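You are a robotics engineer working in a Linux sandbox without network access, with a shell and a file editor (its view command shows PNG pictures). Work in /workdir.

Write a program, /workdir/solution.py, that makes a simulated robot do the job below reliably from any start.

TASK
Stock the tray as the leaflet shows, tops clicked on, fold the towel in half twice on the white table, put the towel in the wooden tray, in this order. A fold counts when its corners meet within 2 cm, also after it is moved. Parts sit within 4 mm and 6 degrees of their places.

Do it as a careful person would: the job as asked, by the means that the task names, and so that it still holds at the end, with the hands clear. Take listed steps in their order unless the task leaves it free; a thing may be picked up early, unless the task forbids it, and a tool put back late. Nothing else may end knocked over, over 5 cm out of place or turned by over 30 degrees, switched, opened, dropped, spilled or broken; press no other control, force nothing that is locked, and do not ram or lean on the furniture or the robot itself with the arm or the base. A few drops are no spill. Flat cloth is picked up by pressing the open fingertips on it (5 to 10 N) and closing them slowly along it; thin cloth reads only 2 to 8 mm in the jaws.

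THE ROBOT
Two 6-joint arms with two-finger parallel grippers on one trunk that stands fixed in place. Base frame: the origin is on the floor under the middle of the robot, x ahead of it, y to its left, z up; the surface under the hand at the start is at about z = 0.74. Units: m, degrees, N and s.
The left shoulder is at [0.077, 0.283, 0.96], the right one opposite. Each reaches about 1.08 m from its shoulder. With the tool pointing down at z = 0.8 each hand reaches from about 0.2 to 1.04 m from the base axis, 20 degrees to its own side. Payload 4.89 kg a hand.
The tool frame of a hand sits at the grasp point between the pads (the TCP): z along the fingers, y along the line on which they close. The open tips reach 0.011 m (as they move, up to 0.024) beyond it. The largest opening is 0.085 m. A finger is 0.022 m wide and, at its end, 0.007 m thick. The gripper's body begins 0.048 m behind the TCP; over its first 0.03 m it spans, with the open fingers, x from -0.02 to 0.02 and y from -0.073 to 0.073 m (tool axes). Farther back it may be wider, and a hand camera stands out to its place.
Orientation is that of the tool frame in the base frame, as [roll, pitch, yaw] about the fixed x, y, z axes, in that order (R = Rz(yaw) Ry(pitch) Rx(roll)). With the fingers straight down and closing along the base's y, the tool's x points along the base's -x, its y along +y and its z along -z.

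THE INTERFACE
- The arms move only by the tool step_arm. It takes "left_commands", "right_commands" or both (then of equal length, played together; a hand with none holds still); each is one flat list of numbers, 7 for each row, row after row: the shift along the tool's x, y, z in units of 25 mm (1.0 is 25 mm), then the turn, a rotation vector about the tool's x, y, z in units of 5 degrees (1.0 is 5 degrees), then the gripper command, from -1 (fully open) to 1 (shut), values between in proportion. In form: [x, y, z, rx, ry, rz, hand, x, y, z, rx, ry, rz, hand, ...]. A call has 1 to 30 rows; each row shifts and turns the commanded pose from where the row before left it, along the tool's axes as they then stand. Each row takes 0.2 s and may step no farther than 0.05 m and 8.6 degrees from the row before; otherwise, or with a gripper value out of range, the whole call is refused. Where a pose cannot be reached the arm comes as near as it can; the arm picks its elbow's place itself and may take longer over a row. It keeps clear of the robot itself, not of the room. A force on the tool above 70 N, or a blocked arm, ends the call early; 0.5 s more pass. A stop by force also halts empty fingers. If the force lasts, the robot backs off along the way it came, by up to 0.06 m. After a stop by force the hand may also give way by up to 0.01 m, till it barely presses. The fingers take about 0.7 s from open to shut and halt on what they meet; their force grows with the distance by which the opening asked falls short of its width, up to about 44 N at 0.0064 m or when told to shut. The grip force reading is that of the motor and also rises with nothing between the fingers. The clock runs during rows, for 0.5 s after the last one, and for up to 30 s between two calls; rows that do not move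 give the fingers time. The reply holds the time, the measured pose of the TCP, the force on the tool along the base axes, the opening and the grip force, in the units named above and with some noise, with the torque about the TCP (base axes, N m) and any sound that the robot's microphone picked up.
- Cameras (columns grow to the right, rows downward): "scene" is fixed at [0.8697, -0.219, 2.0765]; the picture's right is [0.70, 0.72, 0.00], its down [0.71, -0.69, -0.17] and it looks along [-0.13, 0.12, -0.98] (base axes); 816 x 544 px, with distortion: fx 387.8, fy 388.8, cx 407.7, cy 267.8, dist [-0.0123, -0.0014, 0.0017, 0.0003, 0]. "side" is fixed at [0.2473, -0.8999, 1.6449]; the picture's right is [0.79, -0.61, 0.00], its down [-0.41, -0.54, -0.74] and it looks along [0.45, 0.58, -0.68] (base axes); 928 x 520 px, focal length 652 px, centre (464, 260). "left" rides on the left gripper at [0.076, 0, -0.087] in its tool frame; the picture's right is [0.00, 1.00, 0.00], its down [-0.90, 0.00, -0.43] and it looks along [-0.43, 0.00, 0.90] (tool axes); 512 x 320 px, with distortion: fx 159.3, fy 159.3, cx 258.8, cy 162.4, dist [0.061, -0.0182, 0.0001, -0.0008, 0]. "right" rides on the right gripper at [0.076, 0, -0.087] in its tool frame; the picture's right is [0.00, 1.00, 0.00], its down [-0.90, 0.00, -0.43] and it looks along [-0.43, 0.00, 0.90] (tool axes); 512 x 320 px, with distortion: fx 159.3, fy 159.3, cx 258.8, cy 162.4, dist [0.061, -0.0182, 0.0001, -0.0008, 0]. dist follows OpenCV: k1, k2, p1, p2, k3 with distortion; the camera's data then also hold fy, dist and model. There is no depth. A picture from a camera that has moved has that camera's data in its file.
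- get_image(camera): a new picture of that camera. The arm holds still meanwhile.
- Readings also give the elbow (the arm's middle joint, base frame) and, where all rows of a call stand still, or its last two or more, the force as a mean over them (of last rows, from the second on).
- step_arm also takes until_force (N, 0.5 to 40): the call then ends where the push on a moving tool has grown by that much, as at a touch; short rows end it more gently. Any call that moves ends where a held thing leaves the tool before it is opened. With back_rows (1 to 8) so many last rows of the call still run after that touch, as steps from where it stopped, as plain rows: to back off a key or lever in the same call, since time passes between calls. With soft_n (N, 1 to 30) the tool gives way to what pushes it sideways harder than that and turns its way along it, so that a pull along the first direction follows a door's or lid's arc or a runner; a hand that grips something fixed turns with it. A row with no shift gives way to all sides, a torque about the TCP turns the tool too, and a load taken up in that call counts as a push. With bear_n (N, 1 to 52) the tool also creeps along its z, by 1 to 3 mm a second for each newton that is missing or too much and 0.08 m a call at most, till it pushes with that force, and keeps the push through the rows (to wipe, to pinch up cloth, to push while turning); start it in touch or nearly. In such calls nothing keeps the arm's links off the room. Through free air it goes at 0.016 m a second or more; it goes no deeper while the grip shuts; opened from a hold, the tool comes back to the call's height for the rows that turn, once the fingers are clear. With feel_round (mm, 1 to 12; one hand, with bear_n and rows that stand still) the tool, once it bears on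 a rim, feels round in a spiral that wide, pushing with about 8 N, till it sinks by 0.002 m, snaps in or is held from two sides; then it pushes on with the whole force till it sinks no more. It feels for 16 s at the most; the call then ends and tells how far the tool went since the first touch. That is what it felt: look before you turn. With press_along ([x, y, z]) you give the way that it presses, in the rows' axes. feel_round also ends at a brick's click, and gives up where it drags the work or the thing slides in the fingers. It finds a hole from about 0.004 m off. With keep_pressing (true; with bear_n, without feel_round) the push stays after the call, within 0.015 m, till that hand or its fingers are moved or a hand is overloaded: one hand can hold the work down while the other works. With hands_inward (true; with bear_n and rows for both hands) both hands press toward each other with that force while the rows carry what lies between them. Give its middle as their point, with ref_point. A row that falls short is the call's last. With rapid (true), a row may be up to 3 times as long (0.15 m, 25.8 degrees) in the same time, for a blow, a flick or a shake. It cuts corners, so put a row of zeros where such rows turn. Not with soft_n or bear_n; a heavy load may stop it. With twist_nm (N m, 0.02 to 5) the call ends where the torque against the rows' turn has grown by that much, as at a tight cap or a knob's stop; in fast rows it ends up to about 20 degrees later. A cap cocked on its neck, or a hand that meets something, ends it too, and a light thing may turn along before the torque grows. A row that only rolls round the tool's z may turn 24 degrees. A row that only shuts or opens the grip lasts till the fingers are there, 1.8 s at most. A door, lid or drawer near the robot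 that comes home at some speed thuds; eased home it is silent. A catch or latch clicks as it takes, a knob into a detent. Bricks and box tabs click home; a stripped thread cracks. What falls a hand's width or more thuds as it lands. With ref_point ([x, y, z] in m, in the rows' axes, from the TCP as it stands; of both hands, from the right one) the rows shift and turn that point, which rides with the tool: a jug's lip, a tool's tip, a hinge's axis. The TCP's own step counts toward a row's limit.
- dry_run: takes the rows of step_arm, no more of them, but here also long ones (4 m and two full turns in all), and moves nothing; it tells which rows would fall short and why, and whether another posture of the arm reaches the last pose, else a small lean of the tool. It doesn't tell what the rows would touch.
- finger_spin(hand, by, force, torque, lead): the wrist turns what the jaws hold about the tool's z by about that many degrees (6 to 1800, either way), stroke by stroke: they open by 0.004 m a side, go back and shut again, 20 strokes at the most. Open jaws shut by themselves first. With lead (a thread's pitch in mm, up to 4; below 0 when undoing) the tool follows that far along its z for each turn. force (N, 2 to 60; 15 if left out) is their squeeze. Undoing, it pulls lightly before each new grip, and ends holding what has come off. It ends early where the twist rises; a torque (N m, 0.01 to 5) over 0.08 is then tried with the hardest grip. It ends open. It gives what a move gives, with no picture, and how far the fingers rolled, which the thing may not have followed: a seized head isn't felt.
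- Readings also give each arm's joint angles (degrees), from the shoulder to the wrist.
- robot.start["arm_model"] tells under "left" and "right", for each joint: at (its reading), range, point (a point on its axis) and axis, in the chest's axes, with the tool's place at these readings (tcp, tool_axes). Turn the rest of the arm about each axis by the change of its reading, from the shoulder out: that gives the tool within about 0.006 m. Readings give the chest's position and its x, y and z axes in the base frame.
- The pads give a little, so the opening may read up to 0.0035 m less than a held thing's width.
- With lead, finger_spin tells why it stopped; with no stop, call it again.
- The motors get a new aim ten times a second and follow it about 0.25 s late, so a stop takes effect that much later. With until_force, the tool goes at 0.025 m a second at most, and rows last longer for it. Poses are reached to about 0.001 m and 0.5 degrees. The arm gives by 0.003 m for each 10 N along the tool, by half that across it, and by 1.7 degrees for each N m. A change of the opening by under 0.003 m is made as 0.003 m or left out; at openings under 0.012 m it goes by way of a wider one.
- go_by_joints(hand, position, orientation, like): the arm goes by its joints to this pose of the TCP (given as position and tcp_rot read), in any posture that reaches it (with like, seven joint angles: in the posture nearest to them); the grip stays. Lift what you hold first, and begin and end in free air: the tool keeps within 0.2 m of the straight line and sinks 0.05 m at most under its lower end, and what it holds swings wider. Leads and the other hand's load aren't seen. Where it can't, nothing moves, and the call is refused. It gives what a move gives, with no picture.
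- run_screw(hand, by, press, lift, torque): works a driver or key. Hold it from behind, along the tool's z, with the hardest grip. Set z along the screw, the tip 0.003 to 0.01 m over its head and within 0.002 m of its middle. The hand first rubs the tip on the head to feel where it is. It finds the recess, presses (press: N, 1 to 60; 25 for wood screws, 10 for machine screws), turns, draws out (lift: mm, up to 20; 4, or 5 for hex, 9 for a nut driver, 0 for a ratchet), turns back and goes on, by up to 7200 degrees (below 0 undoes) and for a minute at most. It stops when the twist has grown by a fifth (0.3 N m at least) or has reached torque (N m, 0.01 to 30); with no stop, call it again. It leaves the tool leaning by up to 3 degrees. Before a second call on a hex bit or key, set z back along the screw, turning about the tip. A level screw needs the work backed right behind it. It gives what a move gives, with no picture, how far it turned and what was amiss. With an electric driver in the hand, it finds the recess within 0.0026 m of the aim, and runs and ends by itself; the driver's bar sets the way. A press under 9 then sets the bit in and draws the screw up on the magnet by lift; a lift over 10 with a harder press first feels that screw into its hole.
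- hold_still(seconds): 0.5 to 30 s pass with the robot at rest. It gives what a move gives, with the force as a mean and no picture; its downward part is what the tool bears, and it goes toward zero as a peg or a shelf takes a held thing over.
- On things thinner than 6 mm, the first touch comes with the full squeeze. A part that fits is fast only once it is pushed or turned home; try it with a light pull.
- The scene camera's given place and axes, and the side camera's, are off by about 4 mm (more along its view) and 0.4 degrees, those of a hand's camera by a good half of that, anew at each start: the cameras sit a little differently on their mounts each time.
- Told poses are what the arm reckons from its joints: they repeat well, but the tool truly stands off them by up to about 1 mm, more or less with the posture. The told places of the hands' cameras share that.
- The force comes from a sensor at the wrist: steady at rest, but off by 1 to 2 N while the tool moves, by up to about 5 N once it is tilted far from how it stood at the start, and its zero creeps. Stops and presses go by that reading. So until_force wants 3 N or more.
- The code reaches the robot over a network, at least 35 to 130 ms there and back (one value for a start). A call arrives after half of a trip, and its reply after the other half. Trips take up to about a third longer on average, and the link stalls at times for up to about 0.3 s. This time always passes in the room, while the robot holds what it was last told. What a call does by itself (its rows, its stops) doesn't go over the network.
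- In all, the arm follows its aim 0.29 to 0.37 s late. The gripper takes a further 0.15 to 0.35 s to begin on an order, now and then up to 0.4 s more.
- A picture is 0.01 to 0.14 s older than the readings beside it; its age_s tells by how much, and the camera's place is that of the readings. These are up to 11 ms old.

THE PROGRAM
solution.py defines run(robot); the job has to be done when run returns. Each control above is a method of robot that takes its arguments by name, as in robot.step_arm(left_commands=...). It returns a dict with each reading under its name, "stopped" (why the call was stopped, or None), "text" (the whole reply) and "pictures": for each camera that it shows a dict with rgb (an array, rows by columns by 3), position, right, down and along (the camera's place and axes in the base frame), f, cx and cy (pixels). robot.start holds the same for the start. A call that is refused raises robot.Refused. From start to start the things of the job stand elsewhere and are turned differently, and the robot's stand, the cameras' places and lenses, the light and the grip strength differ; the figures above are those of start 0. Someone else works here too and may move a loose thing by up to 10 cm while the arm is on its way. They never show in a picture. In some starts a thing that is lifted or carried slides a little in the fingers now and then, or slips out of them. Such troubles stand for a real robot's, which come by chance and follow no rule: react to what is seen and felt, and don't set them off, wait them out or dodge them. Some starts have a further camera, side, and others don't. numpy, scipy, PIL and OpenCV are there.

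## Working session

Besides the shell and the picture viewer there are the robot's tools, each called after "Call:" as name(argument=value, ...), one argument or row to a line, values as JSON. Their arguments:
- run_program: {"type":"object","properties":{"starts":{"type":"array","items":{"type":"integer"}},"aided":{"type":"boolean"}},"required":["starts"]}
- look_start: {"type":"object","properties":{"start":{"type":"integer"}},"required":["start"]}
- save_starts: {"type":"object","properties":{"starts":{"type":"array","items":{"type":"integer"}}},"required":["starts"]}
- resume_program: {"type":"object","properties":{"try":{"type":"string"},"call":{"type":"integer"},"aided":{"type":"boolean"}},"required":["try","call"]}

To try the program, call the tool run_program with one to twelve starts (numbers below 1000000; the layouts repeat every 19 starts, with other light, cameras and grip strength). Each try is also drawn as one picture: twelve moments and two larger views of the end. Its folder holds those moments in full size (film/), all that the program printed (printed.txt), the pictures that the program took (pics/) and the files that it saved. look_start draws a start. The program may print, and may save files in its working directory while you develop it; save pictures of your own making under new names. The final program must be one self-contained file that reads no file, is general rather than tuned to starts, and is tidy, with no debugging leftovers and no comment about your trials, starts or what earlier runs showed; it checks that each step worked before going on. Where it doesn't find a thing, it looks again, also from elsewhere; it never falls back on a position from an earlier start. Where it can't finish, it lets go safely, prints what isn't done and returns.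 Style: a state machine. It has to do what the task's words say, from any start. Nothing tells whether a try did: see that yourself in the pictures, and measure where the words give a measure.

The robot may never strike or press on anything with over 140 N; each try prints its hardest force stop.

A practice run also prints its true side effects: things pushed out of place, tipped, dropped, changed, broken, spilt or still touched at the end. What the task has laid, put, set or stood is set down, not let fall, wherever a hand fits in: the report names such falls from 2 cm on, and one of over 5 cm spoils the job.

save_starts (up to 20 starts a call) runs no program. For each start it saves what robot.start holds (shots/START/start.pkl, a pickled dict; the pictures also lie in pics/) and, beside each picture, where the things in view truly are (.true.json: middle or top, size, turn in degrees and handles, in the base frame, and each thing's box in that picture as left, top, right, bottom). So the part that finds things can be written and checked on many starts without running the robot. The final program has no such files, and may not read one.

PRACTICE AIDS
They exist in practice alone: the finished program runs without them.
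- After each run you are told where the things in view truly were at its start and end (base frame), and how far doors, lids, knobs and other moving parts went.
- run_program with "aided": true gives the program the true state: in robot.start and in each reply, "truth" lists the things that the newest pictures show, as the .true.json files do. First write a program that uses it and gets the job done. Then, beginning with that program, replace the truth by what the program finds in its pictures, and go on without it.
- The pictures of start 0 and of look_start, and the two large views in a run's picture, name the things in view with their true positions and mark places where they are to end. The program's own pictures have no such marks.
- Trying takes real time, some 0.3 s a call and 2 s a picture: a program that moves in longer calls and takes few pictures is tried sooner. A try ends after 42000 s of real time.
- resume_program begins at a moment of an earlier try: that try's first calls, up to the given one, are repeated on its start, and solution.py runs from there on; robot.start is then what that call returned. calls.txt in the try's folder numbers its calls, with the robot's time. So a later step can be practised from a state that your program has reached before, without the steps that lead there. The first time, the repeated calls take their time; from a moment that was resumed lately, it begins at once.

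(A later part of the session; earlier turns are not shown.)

```bash
cd /workdir && cat dev/src/i_towel.py dev/src/z_main.py
```

```text
# ---------------------------------------------------------------- folding the towel

SIZES = [(LONG, SHORT), (SHORT, LONG / 2), (SHORT / 2, LONG / 2)]      # ahead and across, by the number of folds


class Folder(Stocker):
    """The states that spread the towel, fold it and put it in the tray."""

    def __init__(self, robot):
        super().__init__(robot)
        self.holder, self.rounds, self.turns, self.folds = "left", 0, 0, 0
        self.corners, self.under, self.points, self.neat = {}, {}, {}, False

    def axis(self, z):
        return at([max(self.spot(0.14)[0], 0.73), self.spot(0, 0.06)[1]], z)

    def waiting(self, hand):
        return reaching(hand, self.axis(1.15), 0, 0.17)

    def stocked(self):
        self.room.towel = np.zeros((0, 4))
        return self.gather

    def gather(self):
        self.holder, self.rounds = self.pinch_up(), 0
        return self.hang

    def regroup(self):
        """Begins the spreading anew, from where a hand still holds the towel."""
        holders = [hand for hand in HANDS if self.holds(hand)]
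        if len(holders) > 1:
            self.rig.grip(holders.pop(), 0.04)
        self.both(self.lifted(HANDS, 0.95), pace=0.5)
        self.holder, self.rounds, self.folds = (*holders, "left")[0], 0, 0
        return self.hang if holders else self.gather

    def hang(self):
        """Lets the towel hang from one hand, with the other ready before it."""
        holder, taker = self.holder, OTHER[self.holder]
        up = {hand: within(hand, pose) for hand, pose in self.lifted(HANDS, 1.1).items()}
        self.both(up, {holder: leaning(holder, self.axis(HANG_Z[holder])), taker: self.waiting(taker)}, openings={taker: OPEN}, pace=0.6, rest=3)
        if not self.holds(holder):
            raise Trouble("the towel fell from the jaws")
        return self.take_tip

    def swings(self, hand, end):
        """The ways from which the hand can come at the end of the hanging towel."""
        able, holding = [], whole_arm(OTHER[hand], self.rig.pose(OTHER[hand]))
        for swing in range(-40, 31, 10):
            poses = [reaching(hand, end + rise * UP, swing, back, pitch) for rise, back, pitch in ((0.03, 0.13, 77), (-0.04, 0.11, 90), (0, 0, 90))]
            if self.room.clearance(hand, poses, hand_spheres(OPEN)) > 0.04 and min(between(whole_arm(hand, pose), holding) for pose in poses) > 0.05:
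                able.append(swing)
        if not able:
            raise Trouble("the end of the hanging towel is out of reach")
        return able

    def take_tip(self):
        """The free hand rises round the lowest end of the hanging towel, which is a corner, and takes it."""
        rig, holder, taker = self.rig, self.holder, OTHER[self.holder]
        top, views = self.tip(holder), []
        self.rounds += 1
        if self.rounds > 9 or not self.holds(holder):
            raise Trouble("no corner of the towel could be taken")
        end, _ = lowest_end([self.view(taker)], top)
        end = at(top, 1.27 if end is None else max(end[2], 1.0))
        able = self.swings(taker, end)
        swings = able[-1], able[len(able) // 2], able[0]
        for swing in swings:
            rig.go(taker, reaching(taker, end + 0.03 * UP, swing, 0.13), rest=2)
            views.append(self.view(taker))
        end, widths = lowest_end(views, top)
        if end is not None and apart(end, top) < 0.12:
            swing = min(self.swings(taker, end), key=lambda swing: abs(swing - swings[np.argmin(widths)]))
            rig.go(taker, reaching(taker, end - 0.04 * UP, swing, 0.11, 90), reaching(taker, end - 0.04 * UP, swing, 0.004, 90), pace=0.7)
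            rig.go(taker, reaching(taker, end + 0.018 * UP, swing, 0.004, 90), pace=0.25, rest=1)
            rig.play({taker: [rig.pose(taker)] * 6}, {taker: [0.06, 0.04, 0.02, 0, 0, 0]})
            if self.holds(taker):
                return self.lay_diagonal if top[2] - end[2] > 0.41 else self.swap
            rig.grip(taker, OPEN)
            rig.go(taker, reaching(taker, end - 0.03 * UP, swing, 0.11, 90), pace=0.7)
        yaw = azimuth(holder, top) + (0, 65, -65)[self.rounds % 3]
        self.both({holder: leaning(holder, self.axis(HANG_Z[holder]), yaw), taker: self.waiting(taker)}, pace=0.6, rest=4)
        return self.take_tip

    def swap(self):
        """The hand that held the towel leaves it to the other one."""
        holder, taker = self.holder, OTHER[self.holder]
        self.carry({hand: tipped(self.axis(1.16 if hand == holder else 1.26) + 0.09 * SIDE[hand] * LEFT,
                                 tool(-25 * SIDE[hand], 45)) for hand in HANDS}, pace=0.6)
        self.rig.grip(holder, OPEN)
        self.holder = taker
        return self.hang

    def lay_diagonal(self):
        """Stretches the towel between two opposite corners and lays it down, the other two trailing."""
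        self.grips, self.lines = TIP_GRIPS, {hand: self.spot(0, 0.06 + 0.19 * SIDE[hand])[1] for hand in HANDS}
        self.carry(self.stage(0.1, 0.4, 90), pace=0.5, rest=1)
        if self.stretch(np.hypot(LONG, SHORT)) < 0.425:
            return self.swap
        self.lines = {hand: y - 0.02 * SIDE[hand] for hand, y in self.lines.items()}
        self.drape(0.24, 0.09)
        return self.take_flap

    def take_flap(self):
        """One hand lets go and takes the trailing corner that shares a short edge with the other hand's."""
        rig, middle = self.rig, (self.tip("left") + self.tip("right")) / 2
        outward = {hand: 180 - 12 * SIDE[hand] for hand in HANDS}
        cloths = {hand: Cloth(self.view(hand), at(middle + [-0.14, 0.12 * SIDE[hand], 0], TABLE_Z + 0.002), 0.12) for hand in HANDS}
        tips = {hand: cloth.extreme(outward[hand]) for hand, cloth in cloths.items() if cloth.there or not cloths[OTHER[hand]].there}
        side = min(tips, key=lambda hand: tips[hand][0])
        hand, inward = OTHER[side], -heading(outward[side])
        self.carry(self.stage(0.29, 0.03, 90), pace=0.3)
        rig.grip(hand, 0.04, rows=2)
        for _ in range(2):
            cloth = self.cloths({hand: tips[side] - 0.03 * SIDE[side] * LEFT}, 0.1)[hand]
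            corner = cloth.corner(outward[side])
            point = corner.point + 0.035 * inward if corner.neat else cloth.extreme(outward[side]) + 0.027 * inward
            if self.pinch(hand, point, 78 * SIDE[side], 0.038, 0.015):
                return self.spread
        raise Trouble("the towel's third corner did not come up in the jaws")

    def spread(self):
        """Lays the towel out from the two corners of a short edge."""
        self.lines = {hand: self.spot(0, 0.09 * SIDE[hand])[1] for hand in HANDS}
        self.carry(self.lifted(HANDS, 0.92), self.stage(0.1, LONG + 0.05, 90), pace=0.5, rest=1)
        if not 0.19 < self.stretch(SHORT + 0.03) < SHORT + 0.015:
            raise Trouble("the hands do not hold a short edge of the towel")
        self.drape(LONG - 0.02, 0.03)
        self.draw_back()
        self.turns = 0
        return self.leave_flat

    def draw_back(self):
        """Draws up what still hangs over the table's edge, then holds the towel's end over its near half."""
        half = SIZES[self.folds][0] / 2 - 0.015
        rises = [(0.255, 0.07)] if self.folds else [(0.3, 0.08), (0.3, 0.235), (0.28, 0.18)]
        self.carry(*(self.stage(*place, 90) for place in rises + [(0.04 + 0.75 * half, 0.8 * half)]), pace=0.35, rest=2)

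    def leave_flat(self):
        """Lays the held end down, pointing away, so that the near end can be taken."""
        self.carry(self.stage(0.2, 0.075, 90), self.stage(0.27, 0.012, 102), pace=0.35)
        self.let_slide([0.025, 0, 0.025])
        return self.take_edge

    def near_places(self):
        """Where the towel's near corners should lie."""
        return {hand: self.spot(0.03, SIZES[self.folds][1] / 2 * SIDE[hand], 0.001 + 0.003 * self.folds) for hand in HANDS}

    def near_corners(self, cloths):
        """The towel's near corners, and whether the edge between them lies flat."""
        corners = {hand: (cloth.stacked if self.folds else cloth.corner)(OUTWARD[hand]) for hand, cloth in cloths.items()}
        gap = apart(corners["left"].point, corners["right"].point)
        neat = all(corner.neat for corner in corners.values()) and abs(gap - SIZES[self.folds][1]) < (0.02 if self.folds else 0.012)
        if self.folds and not neat or not 0.18 < gap < SHORT + 0.04:
            raise Trouble("the towel's near edge does not lie as it should")
        return corners, neat

    def take_edge(self):
        """Brings the near edge over the table's edge and takes its corners by their faces."""
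        self.corners, self.neat = self.near_corners(self.cloths(self.near_places()))
        self.turns += 1
        if self.turns > 6:
            raise Trouble("the towel does not come to lie flat")

        def find(cloth, hand):
            if not self.corners[hand].neat:
                return cloth.extreme(180 - 30 * SIDE[hand])
            return cloth.flattened(OUTWARD[hand], cloth.outline(OUTWARD[hand]), self.corners[hand].pattern)

        points = {hand: corner.point for hand, corner in self.corners.items()}
        gap, overhang = apart(*points.values()), 0.019 if self.folds else 0.016
        self.points = self.bring_out(points, {hand: self.spot(-overhang, gap / 2 * SIDE[hand], p[2] - TABLE_Z) for hand, p in points.items()}, find)
        if self.scoop({hand: p[1] - 0.022 * SIDE[hand] for hand, p in self.points.items()}):
            return self.stow if self.folds == 2 else self.lay_out
        self.let_slide(-0.04 * AHEAD)
        return self.take_edge

    def lay_out(self):
        """Turns the towel over, which draws its other end flat."""
        long, wide = SIZES[self.folds]
        self.carry(self.stage(0.0, 0.1, 70), self.stage(0.02, 0.25, 90), self.stage(0.0, long + 0.04, 90), pace=0.5)
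        self.stretch(wide)
        self.drape(long - 0.02, 0.012)
        if self.neat:
            return self.fold_over
        self.draw_back()
        return self.leave_flat

    def fold_over(self):
        """The held corners are brought back onto the near ones."""
        half, places = SIZES[self.folds][0] / 2 - 0.015, self.near_places()
        held = {hand: Cloth(self.view(hand), at(self.tip(hand), places[hand][2])).beyond(SIDE[hand], self.tip(hand), self.corners[hand].pattern[::-1])
                for hand in HANDS}
        self.draw_back()
        self.under, neat = self.near_corners({hand: Cloth(self.view(hand), places[hand]) for hand in HANDS})
        if not neat:
            return self.leave_flat
        across = np.mean([self.under[hand].point[1] - held[hand][1] - self.lines[hand] for hand in HANDS])
        self.lines = {hand: y + across for hand, y in self.lines.items()}
        ahead = {hand: self.under[hand].point[0] + held[hand][0] - 0.004 - self.spot(0)[0] for hand in HANDS}
        self.carry(*({hand: self.stage(ahead[hand] + more, height, dip)[hand] for hand in HANDS}
                     for more, height, dip in ((0.54 * half, 0.75 * half, 75), (0.15 * half, 0.42 * half, 60), (0, 0.014 + 0.003 * self.folds, DIP))),
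                   pace=0.3, rest=1)
        self.let_slide(-0.045 * AHEAD)
        return self.check_fold

    def check_fold(self):
        """The corners that were laid have to lie flat and on those under them."""
        for hand, cloth in self.cloths({hand: corner.point + 0.003 * UP for hand, corner in self.under.items()}).items():
            self.corners[hand] = cloth.uppermost(OUTWARD[hand], cloth.outline(OUTWARD[hand]), self.corners[hand].pattern)
        if any(apart(corner.point, self.under[hand].point) > 0.014 or corner.flaw > 400 for hand, corner in self.corners.items()):
            raise Trouble("the corners of the fold do not meet")
        self.folds, self.turns = self.folds + 1, 0
        return self.turn_round if self.folds == 1 else self.take_edge

    def turn_round(self):
        """Turns the once folded towel a quarter round on the table, under the fingertips of both hands."""
        left, right = (self.corners[hand].point for hand in HANDS)
        skew = bearing(left - right) - 90
        middle = (left + right) / 2 + LONG / 4 * heading(skew)
        self.press_on({hand: middle + SIDE[hand] * turn(UP, skew) @ [-0.07, 0.107, 0] for hand in HANDS}, 45)
        poses, shift, stages = {hand: self.rig.pose(hand) for hand in HANDS}, at(self.spot(0.18) - middle, 0), []
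        for share in np.linspace(0, 1, 13)[1:]:
            T = turn(UP, -share * (90 + skew))
            stages.append({hand: (middle + shift * min(2.5 * share, 1) + T @ (p - middle), T @ R) for hand, (p, R) in poses.items()})
        self.both(*stages, pace=0.4, bear_n=4, rest=1)
        return self.take_edge

    def stow(self):
        """Carries the towel to the tray and lays it in, its folded edge first."""
        goal = at(self.room.tray, TRAY_FLOOR) + turn(UP, self.room.tray[2]) @ HOLLOW_MIDDLE
        hang, floor = SHORT / 2 - 0.027, TRAY_FLOOR - TABLE_Z
        far = goal[0] - self.spot(0)[0] + SHORT / 4 - 0.008
        self.carry(self.stage(0.02, 0.09, 60), self.stage(far - 0.04, 0.19, 75), pace=0.4)
        self.lines = {hand: y + goal[1] - np.mean([p[1] for p in self.points.values()]) for hand, y in self.lines.items()}
        self.carry(self.stage(far - 0.04, 0.19, 75), self.stage(far, 0.17, 75), pace=0.4, rest=3)
        self.carry(*(self.stage(far - hang * np.cos(a), floor + 0.014 + hang * np.sin(a), DIP + 25 * np.sin(a)) for a in np.radians([90, 70, 50, 25, 0])),
                   pace=0.25, rest=1)
        self.let_slide([-0.032, 0, 0.014])
        self.points = {"right": goal + 0.008 * UP}
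        return self.check_tray

    def check_tray(self):
        """The towel has to lie in the tray's compartment, no larger than it was folded."""
        self.both(self.lifted(HANDS, 0.9), pace=0.6)
        self.rig.go("left", PARKED["left"])
        points = self.cloths(self.points)["right"].points
        size = np.diff(np.percentile(points @ turn(UP, self.room.tray[2])[:2, :2], [0.2, 99.8], axis=0), axis=0)[0]
        if np.percentile(self.room.in_hollow(np.c_[points, points[:, 0]]), 0.2) < -0.006 or np.abs(size - [SHORT / 2, LONG / 2]).max() > 0.028:
            raise Trouble("the towel does not lie folded in the tray")
        return self.finish

    def finish(self):
        self.travel(OPEN, **PARKED)


# ---------------------------------------------------------------- the whole job

PATIENCE = 14       # troubles borne in the stocking, and as many again with the towel


class Job(Folder):
    def run(self):
        state, troubles, rounds = self.overview, Counter(), Counter()
        while state:
            try:
                rounds[state.__name__] += 1
                if rounds[state.__name__] > {"uncover": 4, "make_room": 6}.get(state.__name__, 80):
                    raise Trouble(f"{state.__name__} does not help")
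                state = state()
            except (Trouble, self.rig.robot.Refused) as trouble:
                print(trouble)
                troubles[bool(self.steps)] += 1
                if troubles[bool(self.steps)] > PATIENCE:
                    return self.give_up()
                state = self.regroup if not self.steps else self.overview if state in (self.overview, self.calibrate) else self.recover

    def give_up(self):
        """Lets go safely and tells what is not done."""
        undone = [f"the {name} for well {well + 1}" for name, well in self.steps] + ["a fold of the towel"] * (2 - self.folds)
        print("Not done: " + ", ".join(undone + ["the towel in the tray"]))
        for hand in HANDS if self.room else ():
            try:
                if self.has(hand):
                    self.set_down(hand)
                elif self.holds(hand):
                    self.lay_heap(hand, self.spot(0.2))
                self.travel(OPEN, **{hand: PARKED[hand]})
            except (Trouble, self.rig.robot.Refused) as trouble:
                print(trouble)


def run(robot):
    Job(robot).run()
```

```bash
cd /workdir && cat dev/src/h_stock.py dev/src/e_worker.py
```

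```text
# ---------------------------------------------------------------- stocking the tray

RIM = {"pourer": 0.0105, "top": 0.009}        # how far above its seat a part meets the rim; 0.02 at the wells
STEPS = [("oil", 0), ("vinegar", 1), ("pourer", 0), ("pourer", 1), ("salt", 2), ("pepper", 3), ("top", 2), ("top", 3)]
SURVEY = {"left": [(-0.2, 0.46), (-0.02, 0.46), (0.13, 0.42), (0.13, 0.22), (-0.02, 0.2), (-0.2, 0.2), (-0.17, -0.08)],
          "right": [(-0.17, -0.5), (-0.15, -0.3), (-0.02, -0.08)]}


class Stocker(ClothWorker):
    """The states that stock the tray. Each state is a method that returns the next one."""

    def __init__(self, robot):
        super().__init__(robot)
        self.steps, self.part, self.hand, self.clicks = list(STEPS), None, "left", 0

    def overview(self):
        self.rig.move({hand: [PARKED[hand]] for hand in HANDS}, openings=dict.fromkeys(HANDS, OPEN))
        for camera in ["scene", "scene"] + ["side"] * ("side" in self.rig.robot.start["pictures"]):
            view = self.view(camera)
            clear, table = find_table(view)
            found = [find_block(view, table, TRAY, range(-30, 31, 3)), find_block(view, table, HOLDER, range(-90, 90, 10)),
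                     find_leaflet(view, table)]
            if clear > 0.3 and min(score for score, _ in found) > 0.4:
                self.room = Room(table, *(place for _, place in found))
                return self.calibrate
        raise Trouble("the table, the tray, the holder or the leaflet is not to be seen")

    def calibrate(self):
        """Finds the tray exactly, and with it how each camera sits on its mount."""
        room, scene = self.room, self.view("scene")
        wells = (room.well(1, 0) + room.well(2, 0)) / 2
        rights = [self.safe("right", wells + offset, tool(yaw, pitch)) for offset, yaw, pitch in (
            ([-0.02, 0, 0.89], 0, 0), ([-0.05, 0, 0.88], 0, 35), ([-0.04, 0.02, 0.9], -80, 0), ([-0.04, -0.02, 0.9], 80, 0))]
        views = {hand: [] for hand in HANDS}
        for k, offset in enumerate(SURVEY["left"]):
            goals = {"left": self.safe("left", at(room.table + offset, 0.96)), "right": rights[k] if k < 4 else PARKED["right"]}
            self.travel(OPEN, **goals)
            for hand in HANDS[:2 if k < 4 else 1]:
                views[hand].append(self.view(hand))
        first, shifts = views["right"][0], square(0.03, 0.0015)
        room.tray[:2] += shifts[first.agreement(tray_outline(room.tray, first), shifts).argmax(), :2]
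        x, share = fit_outline(views["right"], tray_outline, np.r_[room.tray, np.zeros(6)], np.r_[0.01, 0.01, 2, MOUNT_SPREAD],
                               (7, 5, 3, 2, 2), mounted=True)
        if share < 0.6:
            raise Trouble("the tray's wells are not clearly seen")
        room.table, room.tray, self.mount["right"] = room.table + x[:2] - room.tray[:2], x[:3], x[3:]
        shifts = np.arange(-0.035, 0.035, 0.001)[:, None] * AHEAD
        room.table = room.table + shifts[sum(view.agreement(table_outline(room.table), shifts) for view in views["left"]).argmax(), :2]
        x, _ = fit_outline(views["left"], lambda x, view: joined(table_outline(x), tray_outline(room.tray, view)),
                           np.r_[room.table, np.zeros(6)], np.r_[0.01, 0.01, MOUNT_SPREAD], (6, 4, 2.5, 2), mounted=True)
        room.table, self.mount["left"] = x[:2], x[2:]
        self.mount["scene"], _ = fit_outline([scene], lambda x, view: joined(table_outline(room.table), tray_outline(room.tray, view)),
                                             np.zeros(6), 2 * MOUNT_SPREAD, (7, 5, 3, 2), mounted=True)
        room.holder, room.leaflet = find_block(scene, room.table, HOLDER, range(-90, 90, 5))[1], find_leaflet(scene, room.table)[1]
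        return self.inventory(views["left"] + views["right"][:1])

    def survey(self):
        """Looks over the whole table anew."""
        room, views = self.room, {hand: [] for hand in HANDS}
        for k in range(len(SURVEY["left"])):
            goals = {hand: self.safe(hand, at(room.table + offsets[k], 0.96)) for hand, offsets in SURVEY.items() if k < len(offsets)}
            self.travel(OPEN, **{**PARKED, **goals})
            for hand in goals:
                views[hand].append(self.view(hand))
        room.tray, room.done = follow_tray(views["right"], room.tray), STEPS[:len(STEPS) - len(self.steps)]
        for view, step in product(views["left"] + views["right"], room.done):
            view.hide(room.seated(step).slices() + [0, 0, 0, 0.004])
        return self.inventory(views["left"] + views["right"])

    def inventory(self, views):
        """Lists the towel and the parts that are still to be stocked; a doubtful one gets a close look."""
        room = self.room
        chart = Chart(room.table - TABLE / 2, room.table + TABLE / 2, 0.002)
        free = room.fixed_gap(chart.points(TABLE_Z + 0.01).reshape(-1, 3)).reshape(chart.xy.shape[:2]) > 0.002
        cloth = towel_mask(chart, views, TABLE_Z + 0.02)
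        depth = cv2.distanceTransform(np.uint8(cloth), cv2.DIST_L2, 3)[::8, ::8] * chart.step
        tops = TABLE_Z + np.minimum(0.035 + depth[depth > 0], 0.07)
        room.towel, room.loose, spare = np.c_[chart.xy[::8, ::8][depth > 0], np.full(len(tops), 0.012), tops], [], {}
        for name in KINDS:
            wanted, allowed = sum(step[0] == name for step in self.steps), free.copy()
            for part in room.loose:
                allowed &= ~chart.near(part.middle(), 0.033 if name != "pourer" else 0.027)
            found = candidates(name, chart, views, allowed, room.ground, name in self.fallen) if wanted else []
            room.loose, spare[name] = room.loose + found[:wanted], found[wanted:wanted + 3]
        doubtful = [part for part in room.loose if part.score < part.kind.sure + 0.08]
        while doubtful:
            part = doubtful.pop(0)
            hand = "left" if part.foot[1] > room.table[1] - 0.1 else "right"
            if not self.examine(hand, part, self.rig.pose(hand)[1]):
                room.loose.remove(part)
                room.loose += spare[part.name][:1]
                doubtful += spare[part.name][:1]
                del spare[part.name][:1]
        return self.choose

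    def choose(self):
        """Decides which part comes next, and how it is got."""
        if not self.steps:
            return self.stocked
        room, name = self.room, self.steps[0][0]
        found = sorted((part for part in room.loose if part.name == name), key=lambda part: part.foot[1])
        bare = [part for part in found if part.lying and name != "pourer" or post_gap(at(part.middle(), TABLE_Z)[None], room.towel) > 0.012]
        for self.part in bare:
            if self.part.foot[1] < room.table[1] + 0.3 and room.final_grasp(self.part):
                return self.pick
            for self.hand in HANDS:
                if room.plain_grasp(self.hand, self.part, tool()):
                    return self.fetch
        if bare:
            return self.make_room
        if found or name in self.fallen:
            return self.uncover
        self.fallen.add(name)
        raise Trouble(f"no {name} is to be seen")

    def make_room(self):
        """Sets aside the neighbour of a part that can't be taken."""
        for part in sorted(self.room.loose, key=lambda part: apart(part.middle(), self.part.middle()))[1:]:
            for self.hand in HANDS:
                if apart(part.middle(), self.part.middle()) < 0.16 and self.room.plain_grasp(self.hand, part, tool()):
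                    self.part = part
                    return self.fetch
        raise Trouble(f"there is no room to take the {self.part.name}")

    def uncover(self):
        """Moves the towel to the freest place, for it may hide a part or lie against one."""
        room, hand = self.room, self.pinch_up()
        spots = Chart(room.table + [-0.24, -0.04], room.table + [0.14, 0.48], 0.02).points(TABLE_Z + 0.012).reshape(-1, 3)
        spots = spots[[bool(posture(hand, leaning(hand, at(spot, 1.33)))) for spot in spots]]
        self.lay_heap(hand, spots[room.free_gap(spots).argmax()])
        return self.survey

    def seize(self, hand, plan):
        """Looks at the chosen part once more and takes it by the grasp that plan gives. Returns whether there was one."""
        part = self.part
        grasp = plan(part)
        if not self.examine(hand, part, grasp.pose[1], 0.06):
            raise Trouble(f"the {part.name} is not where it was")
        grasp = plan(part)
        if grasp:
            self.take(hand, part, grasp)
        return grasp is not None

    def fetch(self):
        """Takes a part that the right hand can't fit from where it is."""
        hand, like = self.hand, tool(azimuth(self.hand, self.part.foot))
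        if not self.seize(hand, lambda part: self.room.plain_grasp(hand, part, like)):
            return self.choose
        return self.hand_over if self.part.upright or self.part.lying else self.turn_over

    def passing(self, giver):
        """The giver's pose in which its top faces the other hand, and that hand's orientation."""
        held, taker, spheres = self.held[giver], OTHER[giver], hand_spheres(0.064)
        tilt = turn(LEFT, -np.degrees(np.arctan2(held.axes[0, 2], held.axes[2, 2])))
        for ahead, z, y, yaw, pitch, roll, sign in product((0.1, 0.05, -0.02), (1.02, 1.08, 1.14), (0.0, 0.1, -0.1), (65, 75, 55), (70, 50),
                                                           range(0, 360, 45), (1, -1)):
            axes, point = tool(-yaw * SIDE[giver], pitch) @ turn(UP, roll), at([max(self.spot(ahead)[0], 0.52), y], z)
            pose, R = (point - axes @ tilt @ held.foot, axes @ tilt), axes @ turn([1, sign, 0], 180)
            if self.room.clearance(giver, [pose], spheres, 22) > 0.02 \
                    and self.room.clearance(taker, [(point - back * R[:, 2], R) for back in (0.02, 0.1)], spheres, 22) > 0.02:
                return pose, R
        raise Trouble("there is no room to pass the top on")

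    def turn_over(self):
        """Passes a top that lay on its head to the other hand, which takes it the right way up."""
        rig, giver, taker = self.rig, self.hand, OTHER[self.hand]
        pose, R = self.passing(giver)
        part = self.held[giver].moved(ORIGIN, pose)
        width, tips = part.kind.width, part.kind.tips
        there, ready = ((part.point(tips) - (tip_reach(width) + back) * R[:, 2], R) for back in (0.0, 0.08))
        self.travel(width + 0.022, **{taker: ready})
        self.follow({giver: self.way(giver, pose)}, {})
        if rig.go(taker, there, pace=0.15, until_force=6, rest=1):
            rig.go(taker, ready)
            raise Trouble("the top could not be passed on")
        self.shut_on(taker, part, Grasp(pinching(part.foot, TABLE_Z + tips, azimuth(taker, part.foot), 0, width), width, width + 0.022))
        self.let_go(giver)
        rig.go(taker, ready, pace=0.4)
        self.travel(**{giver: PARKED[giver]})
        self.hand = taker
        return self.hand_over

    def hand_over(self):
        self.set_down(self.hand)
        return self.choose

    def set_down(self, hand):
        """Sets the held part down in a free place, turned as the right hand needs it."""
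        room, (p, R) = self.room, self.taken[hand].pose
        part = self.held[hand].moved(ORIGIN, (p, R))
        spots = Chart(room.table + [-0.24, -0.12], room.table + [-0.02, 0.2], 0.02).points(TABLE_Z + 0.012).reshape(-1, 3)
        for spot in spots[np.argsort(0.1 * spots[:, 1] + 0.05 * spots[:, 0] - np.minimum(room.free_gap(spots), 0.08))][:40]:
            for T in (turn(UP, a) for a in sorted(range(-165, 181, 15), key=abs)):
                pose = at(spot, TABLE_Z) + T @ (p - room.ground(part.middle())), T @ R
                there = part.moved((p, R), pose)
                if room.clearance(hand, [raised(pose, 0.012), raised(pose, 0.12)], hand_spheres(part.kind.width + 0.016)) > 0.012 \
                        and (there.upright or abs(bearing(there.axes[:, 2])) < 80) and room.final_grasp(there):
                    self.travel(**{hand: raised(pose, 0.02)})
                    self.lower(hand, pose)
                    if not self.has(hand):
                        raise Trouble(f"the {part.name} slipped from the jaws")
                    self.let_go(hand)
                    room.loose.append(there)
                    return
        raise Trouble("no free place to set a part down")

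    def pick(self):
        return self.fit if self.seize("right", self.room.final_grasp) else self.choose

    def seat(self):
        """Where the foot of the next part belongs."""
        return self.room.seated(self.steps[0]).foot

    def fit(self):
        """Puts the held part in its well or on its bearer."""
        rig, held, name = self.rig, self.held["right"], self.steps[0][0]
        pitch, rim = np.degrees(np.arctan2(-held.axes[0, 2], -held.axes[2, 2])), RIM.get(name, 0.02)
        R = tool(self.room.tray[2] + (0 if abs(pitch) > 25 else 90), pitch)
        self.travel(right=(self.seat() - R @ held.foot + (rim + 0.02) * UP, R))
        self.clicks = rig.clicks
        for _ in range(3):
            pose = self.seat() - R @ held.foot, R
            rig.go("right", raised(pose, rim + 0.009), pace=0.2, rest=1)
            early = self.lower("right", pose)
            if abs(pitch) < 25 or early < 0.004 or abs(early - rim) < 0.0025 or not self.has("right"):
                break
            held.foot[2] += (early - rim) / np.cos(np.radians(pitch))       # it has slid along the fingers and met the rim
            rig.shift("right", 0.012 * UP)
        if name != "pourer" and early > 0.6 * rim and self.has("right"):
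            rig.press("right", 8, 1.0, feel_round=4)
        for force in {"pourer": (20, 35, 48), "top": (20,)}.get(name, ()):
            if rig.clicks == self.clicks and self.has("right"):
                rig.press("right", force, 2.4)
                rig.settle(["right"], 1)
        if not self.has("right") or not -0.012 < rig.pose("right")[0][2] - pose[0][2] < (0.006 if name == "pourer" else 0.011):
            rig.go("right", raised(pose, rim + 0.02), pace=0.3)
            raise Trouble(f"the {name} did not go into its place")
        self.let_go("right")
        return self.check

    def check(self):
        """A cruet or shaker has to be seen in its well; a top or pourer has to have clicked."""
        part = self.room.seated(self.steps[0])
        self.room.done = STEPS[:len(STEPS) - len(self.steps) + 1]
        if not ((self.rig.clicks > self.clicks or self.press_home(part)) if part.name in SEAT else self.in_well(part)):
            self.fallen.add(part.name)
            raise Trouble(f"the {part.name} is not fast in its place")
        self.steps.pop(0)
        return self.choose

    def in_well(self, part):
        self.travel(0.06, right=self.room.lookout("right", part.point(part.kind.telling), tool(90), 0.06))
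        view = self.view("right")
        view, sure = (view.tinted(TINTS[part.name]), 0.15) if part.name in TINTS else (view, 0.35)
        return best_pose([view], part.name, [(part.foot, part.axes)], square(0.004, 0.001)).score > sure

    def press_home(self, part):
        """Presses on a top, or on a pourer's collar, with the fingertips. Returns whether it clicks."""
        rig, (opening, height) = self.rig, (0.0095, 0.021) if part.name == "pourer" else (0.0, TOP.height)
        pose = part.point(height + tip_reach(opening)), tool(self.room.tray[2] + 90)
        rig.shift("right", 0.02 * UP)
        rig.go("right", raised(pose, 0.05), opening=opening, rest=3)
        rig.go("right", raised(pose, 0.014), pace=0.2)
        if -0.004 < self.lower("right", pose) < 0.012:
            for force in (30, 42, 52):
                if rig.clicks == self.clicks:
                    rig.press("right", force, 2.4)
        rig.shift("right", 0.05 * UP)
        return rig.clicks > self.clicks

    def recover(self):
        """Frees the hands before the table is looked over again. A part that was lost over its place is sought there first."""
        following = self.survey
        self.rig.settle(HANDS)
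        for hand in HANDS:
            if self.has(hand):
                self.set_down(hand)
            elif self.held[hand]:
                part, self.held[hand] = self.held[hand].moved(ORIGIN, self.rig.pose(hand)), None
                self.fallen.add(part.name)
                if apart(part.foot, self.seat()) < 0.015:
                    self.clicks, following = self.rig.clicks, self.check
        return following


# ---------------------------------------------------------------- looking, going, taking and setting down

ORIGIN = np.zeros(3), np.eye(3)


class Worker:
    def __init__(self, robot):
        self.rig, self.room = Rig(robot), None
        self.mount = {camera: np.zeros(6) for camera in ("left", "right", "scene", "side")}
        self.held, self.taken, self.fallen = dict.fromkeys(HANDS), {}, set()

    def view(self, camera):
        view = View(self.rig.picture(camera), self.mount[camera])
        for hand in HANDS:
            pose, spheres = self.rig.pose(hand), hand_spheres(min(self.rig.width(hand), OPEN))
            view.hide(carried(spheres[:-5] if hand == camera else spheres, pose) + [0, 0, 0, 0.002])
            if hand != camera:
                view.hide(arm_spheres(hand, pose) + [0, 0, 0, 0.008])
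        return view

    def bulk(self, hand, opening=0.0):
        """The spheres of a hand with what it holds, or with all the room between its fingers, in tool axes."""
        width = min(max(self.rig.width(hand), opening), OPEN)
        inner = [self.held[hand].spheres()] if self.held[hand] else [hand_spheres(share * width)[:18] for share in (0, 0.33, 0.66)]
        return np.vstack([hand_spheres(width)] + inner)

    def way(self, hand, goal, opening=0.0):
        plan = self.room.low_way if self.held[hand] else self.room.way
        return plan(hand, self.rig.pose(hand), goal, self.bulk(hand, opening))

    def travel(self, opening=None, **goals):
        """Takes the named hands to their poses over whatever is in the way; an idle hand makes room first."""
        ways = {hand: self.way(hand, goal, opening or 0.0) for hand, goal in goals.items()}
        for hand, way in ways.items():
            idle, there = OTHER[hand], whole_arm(OTHER[hand], self.rig.pose(OTHER[hand]))
            if idle not in goals and goals[hand] is not PARKED[hand] and effort(self.rig.pose(idle), PARKED[idle]) > 0.5 \
                    and min(between(whole_arm(hand, pose), there) for pose in sweep(way, 12)) < 0.1:
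                self.travel(**{idle: PARKED[idle]})
        openings = {}
        for hand in ways if opening else ():
            if opening > self.rig.opening[hand] and ways[hand][0][0][2] > self.rig.pose(hand)[0][2] + 0.01:
                self.rig.go(hand, ways[hand].pop(0))
            openings[hand] = opening
        self.follow(ways, openings)

    def follow(self, ways, openings):
        def short():
            return max(np.linalg.norm(self.rig.pose(hand)[0] - way[-1][0]) for hand, way in ways.items())

        stopped = self.rig.move(ways, 0.45 if any(self.held[hand] for hand in ways) else 1.0, openings, rest=1)
        if not stopped and short() > 0.002:
            stopped = self.rig.settle(ways)
        if stopped or short() > 0.012:
            raise Trouble(f"a hand did not get where it should ({stopped})")

    def safe(self, hand, p, R=None):
        """The pose at p, raised till it is well clear of everything."""
        for rise in np.arange(0, 0.2, 0.02):
            pose = leaning(hand, p + rise * UP, 0) if R is None else (p + rise * UP, R)
            if self.room.clearance(hand, [pose], hand_spheres(OPEN)) > 0.025:
                return pose
        return PARKED[hand]

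    def examine(self, hand, part, like, opening=OPEN):
        """Looks at a part from close above and corrects its pose. Returns whether it is there."""
        room, misses = self.room, 0
        for _ in range(4):
            point = part.point(part.kind.telling) if part.upright or part.name == "pourer" else part.middle()
            distance = 0.17 if part.lying and part.name != "pourer" else 0.125
            self.travel(opening, **{hand: room.lookout(hand, point, like, opening, distance + 0.02 * misses)})
            view = self.view(hand)
            if part.name == "pourer":
                chart = Chart(point - 0.045, point + 0.045, 0.001)
                plug = chart.peaks(likeness("pourer", chart, view)[0] * chart.near(point, 0.025))[0][1]
                seen = fit_part([view], "pourer", resting("pourer", room.ground(plug)), 0.0048)
            else:
                seen = fit_part([view], part.name, resting(part.name, room.ground(point), part.name in self.fallen), 0.02)
            if seen.score < part.kind.sure:
                if misses:
                    return False
                like, misses = turn(UP, -50 * SIDE[hand]) @ like, 1
                continue
            off = apart(seen.foot, part.foot)
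            part.foot, part.axes, part.score = seen.foot, seen.axes, seen.score
            if off < (0.005 if part.name in self.fallen else 0.015):
                break
        return True

    def has(self, hand):
        """Whether the hand still holds its part."""
        return self.held[hand] is not None and self.rig.width(hand) > self.taken[hand].width / 2

    def lower(self, hand, pose):
        """Goes down to a pose, slowly at the end, till something bears. Returns how far above the pose that was."""
        if not self.rig.go(hand, raised(pose, 0.004), pace=0.1, until_force=5):
            self.rig.go(hand, raised(pose, -0.009), pace=0.03, until_force=4)
        return self.rig.pose(hand)[0][2] - pose[0][2]

    def shut_on(self, hand, part, grasp):
        """Shuts the jaws on a part and notes how it sits in them."""
        self.rig.grip(hand, 0.0)
        if not grasp.width - 0.0055 < self.rig.width(hand) < grasp.width + 0.003:
            self.rig.grip(hand, grasp.opening)
            raise Trouble(f"the {part.name} is not in the jaws")
        held = part.moved(self.rig.pose(hand), ORIGIN)
        self.held[hand] = Part(part.name, held.foot * [1, 0, 1], frame(held.axes[:, 2] * [1, 0, 1]))
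        self.taken[hand] = grasp

    def take(self, hand, part, grasp):
        self.travel(grasp.opening, **{hand: raised(grasp.pose, part.posts()[:, 3].max() + 0.04 - grasp.pose[0][2])})
        if self.rig.go(hand, grasp.pose, pace=0.1, until_force=6, rest=1):
            self.rig.shift(hand, 0.05 * UP)
            raise Trouble(f"the fingers met something on the way to the {part.name}")
        self.shut_on(hand, part, grasp)
        self.room.loose.remove(part)
        self.rig.shift(hand, 0.01 * UP, pace=0.15)

    def let_go(self, hand):
        """Opens the hand a little and draws it back along its fingers, till they are clear of the part."""
        depth = tip_reach(0) + 0.012 - self.held[hand].spheres()[:, 2].min()
        self.rig.grip(hand, self.rig.width(hand) + 0.016, rows=3)
        self.held[hand] = None
        self.rig.shift(hand, -depth * self.rig.pose(hand)[1][:, 2], pace=0.4)
```

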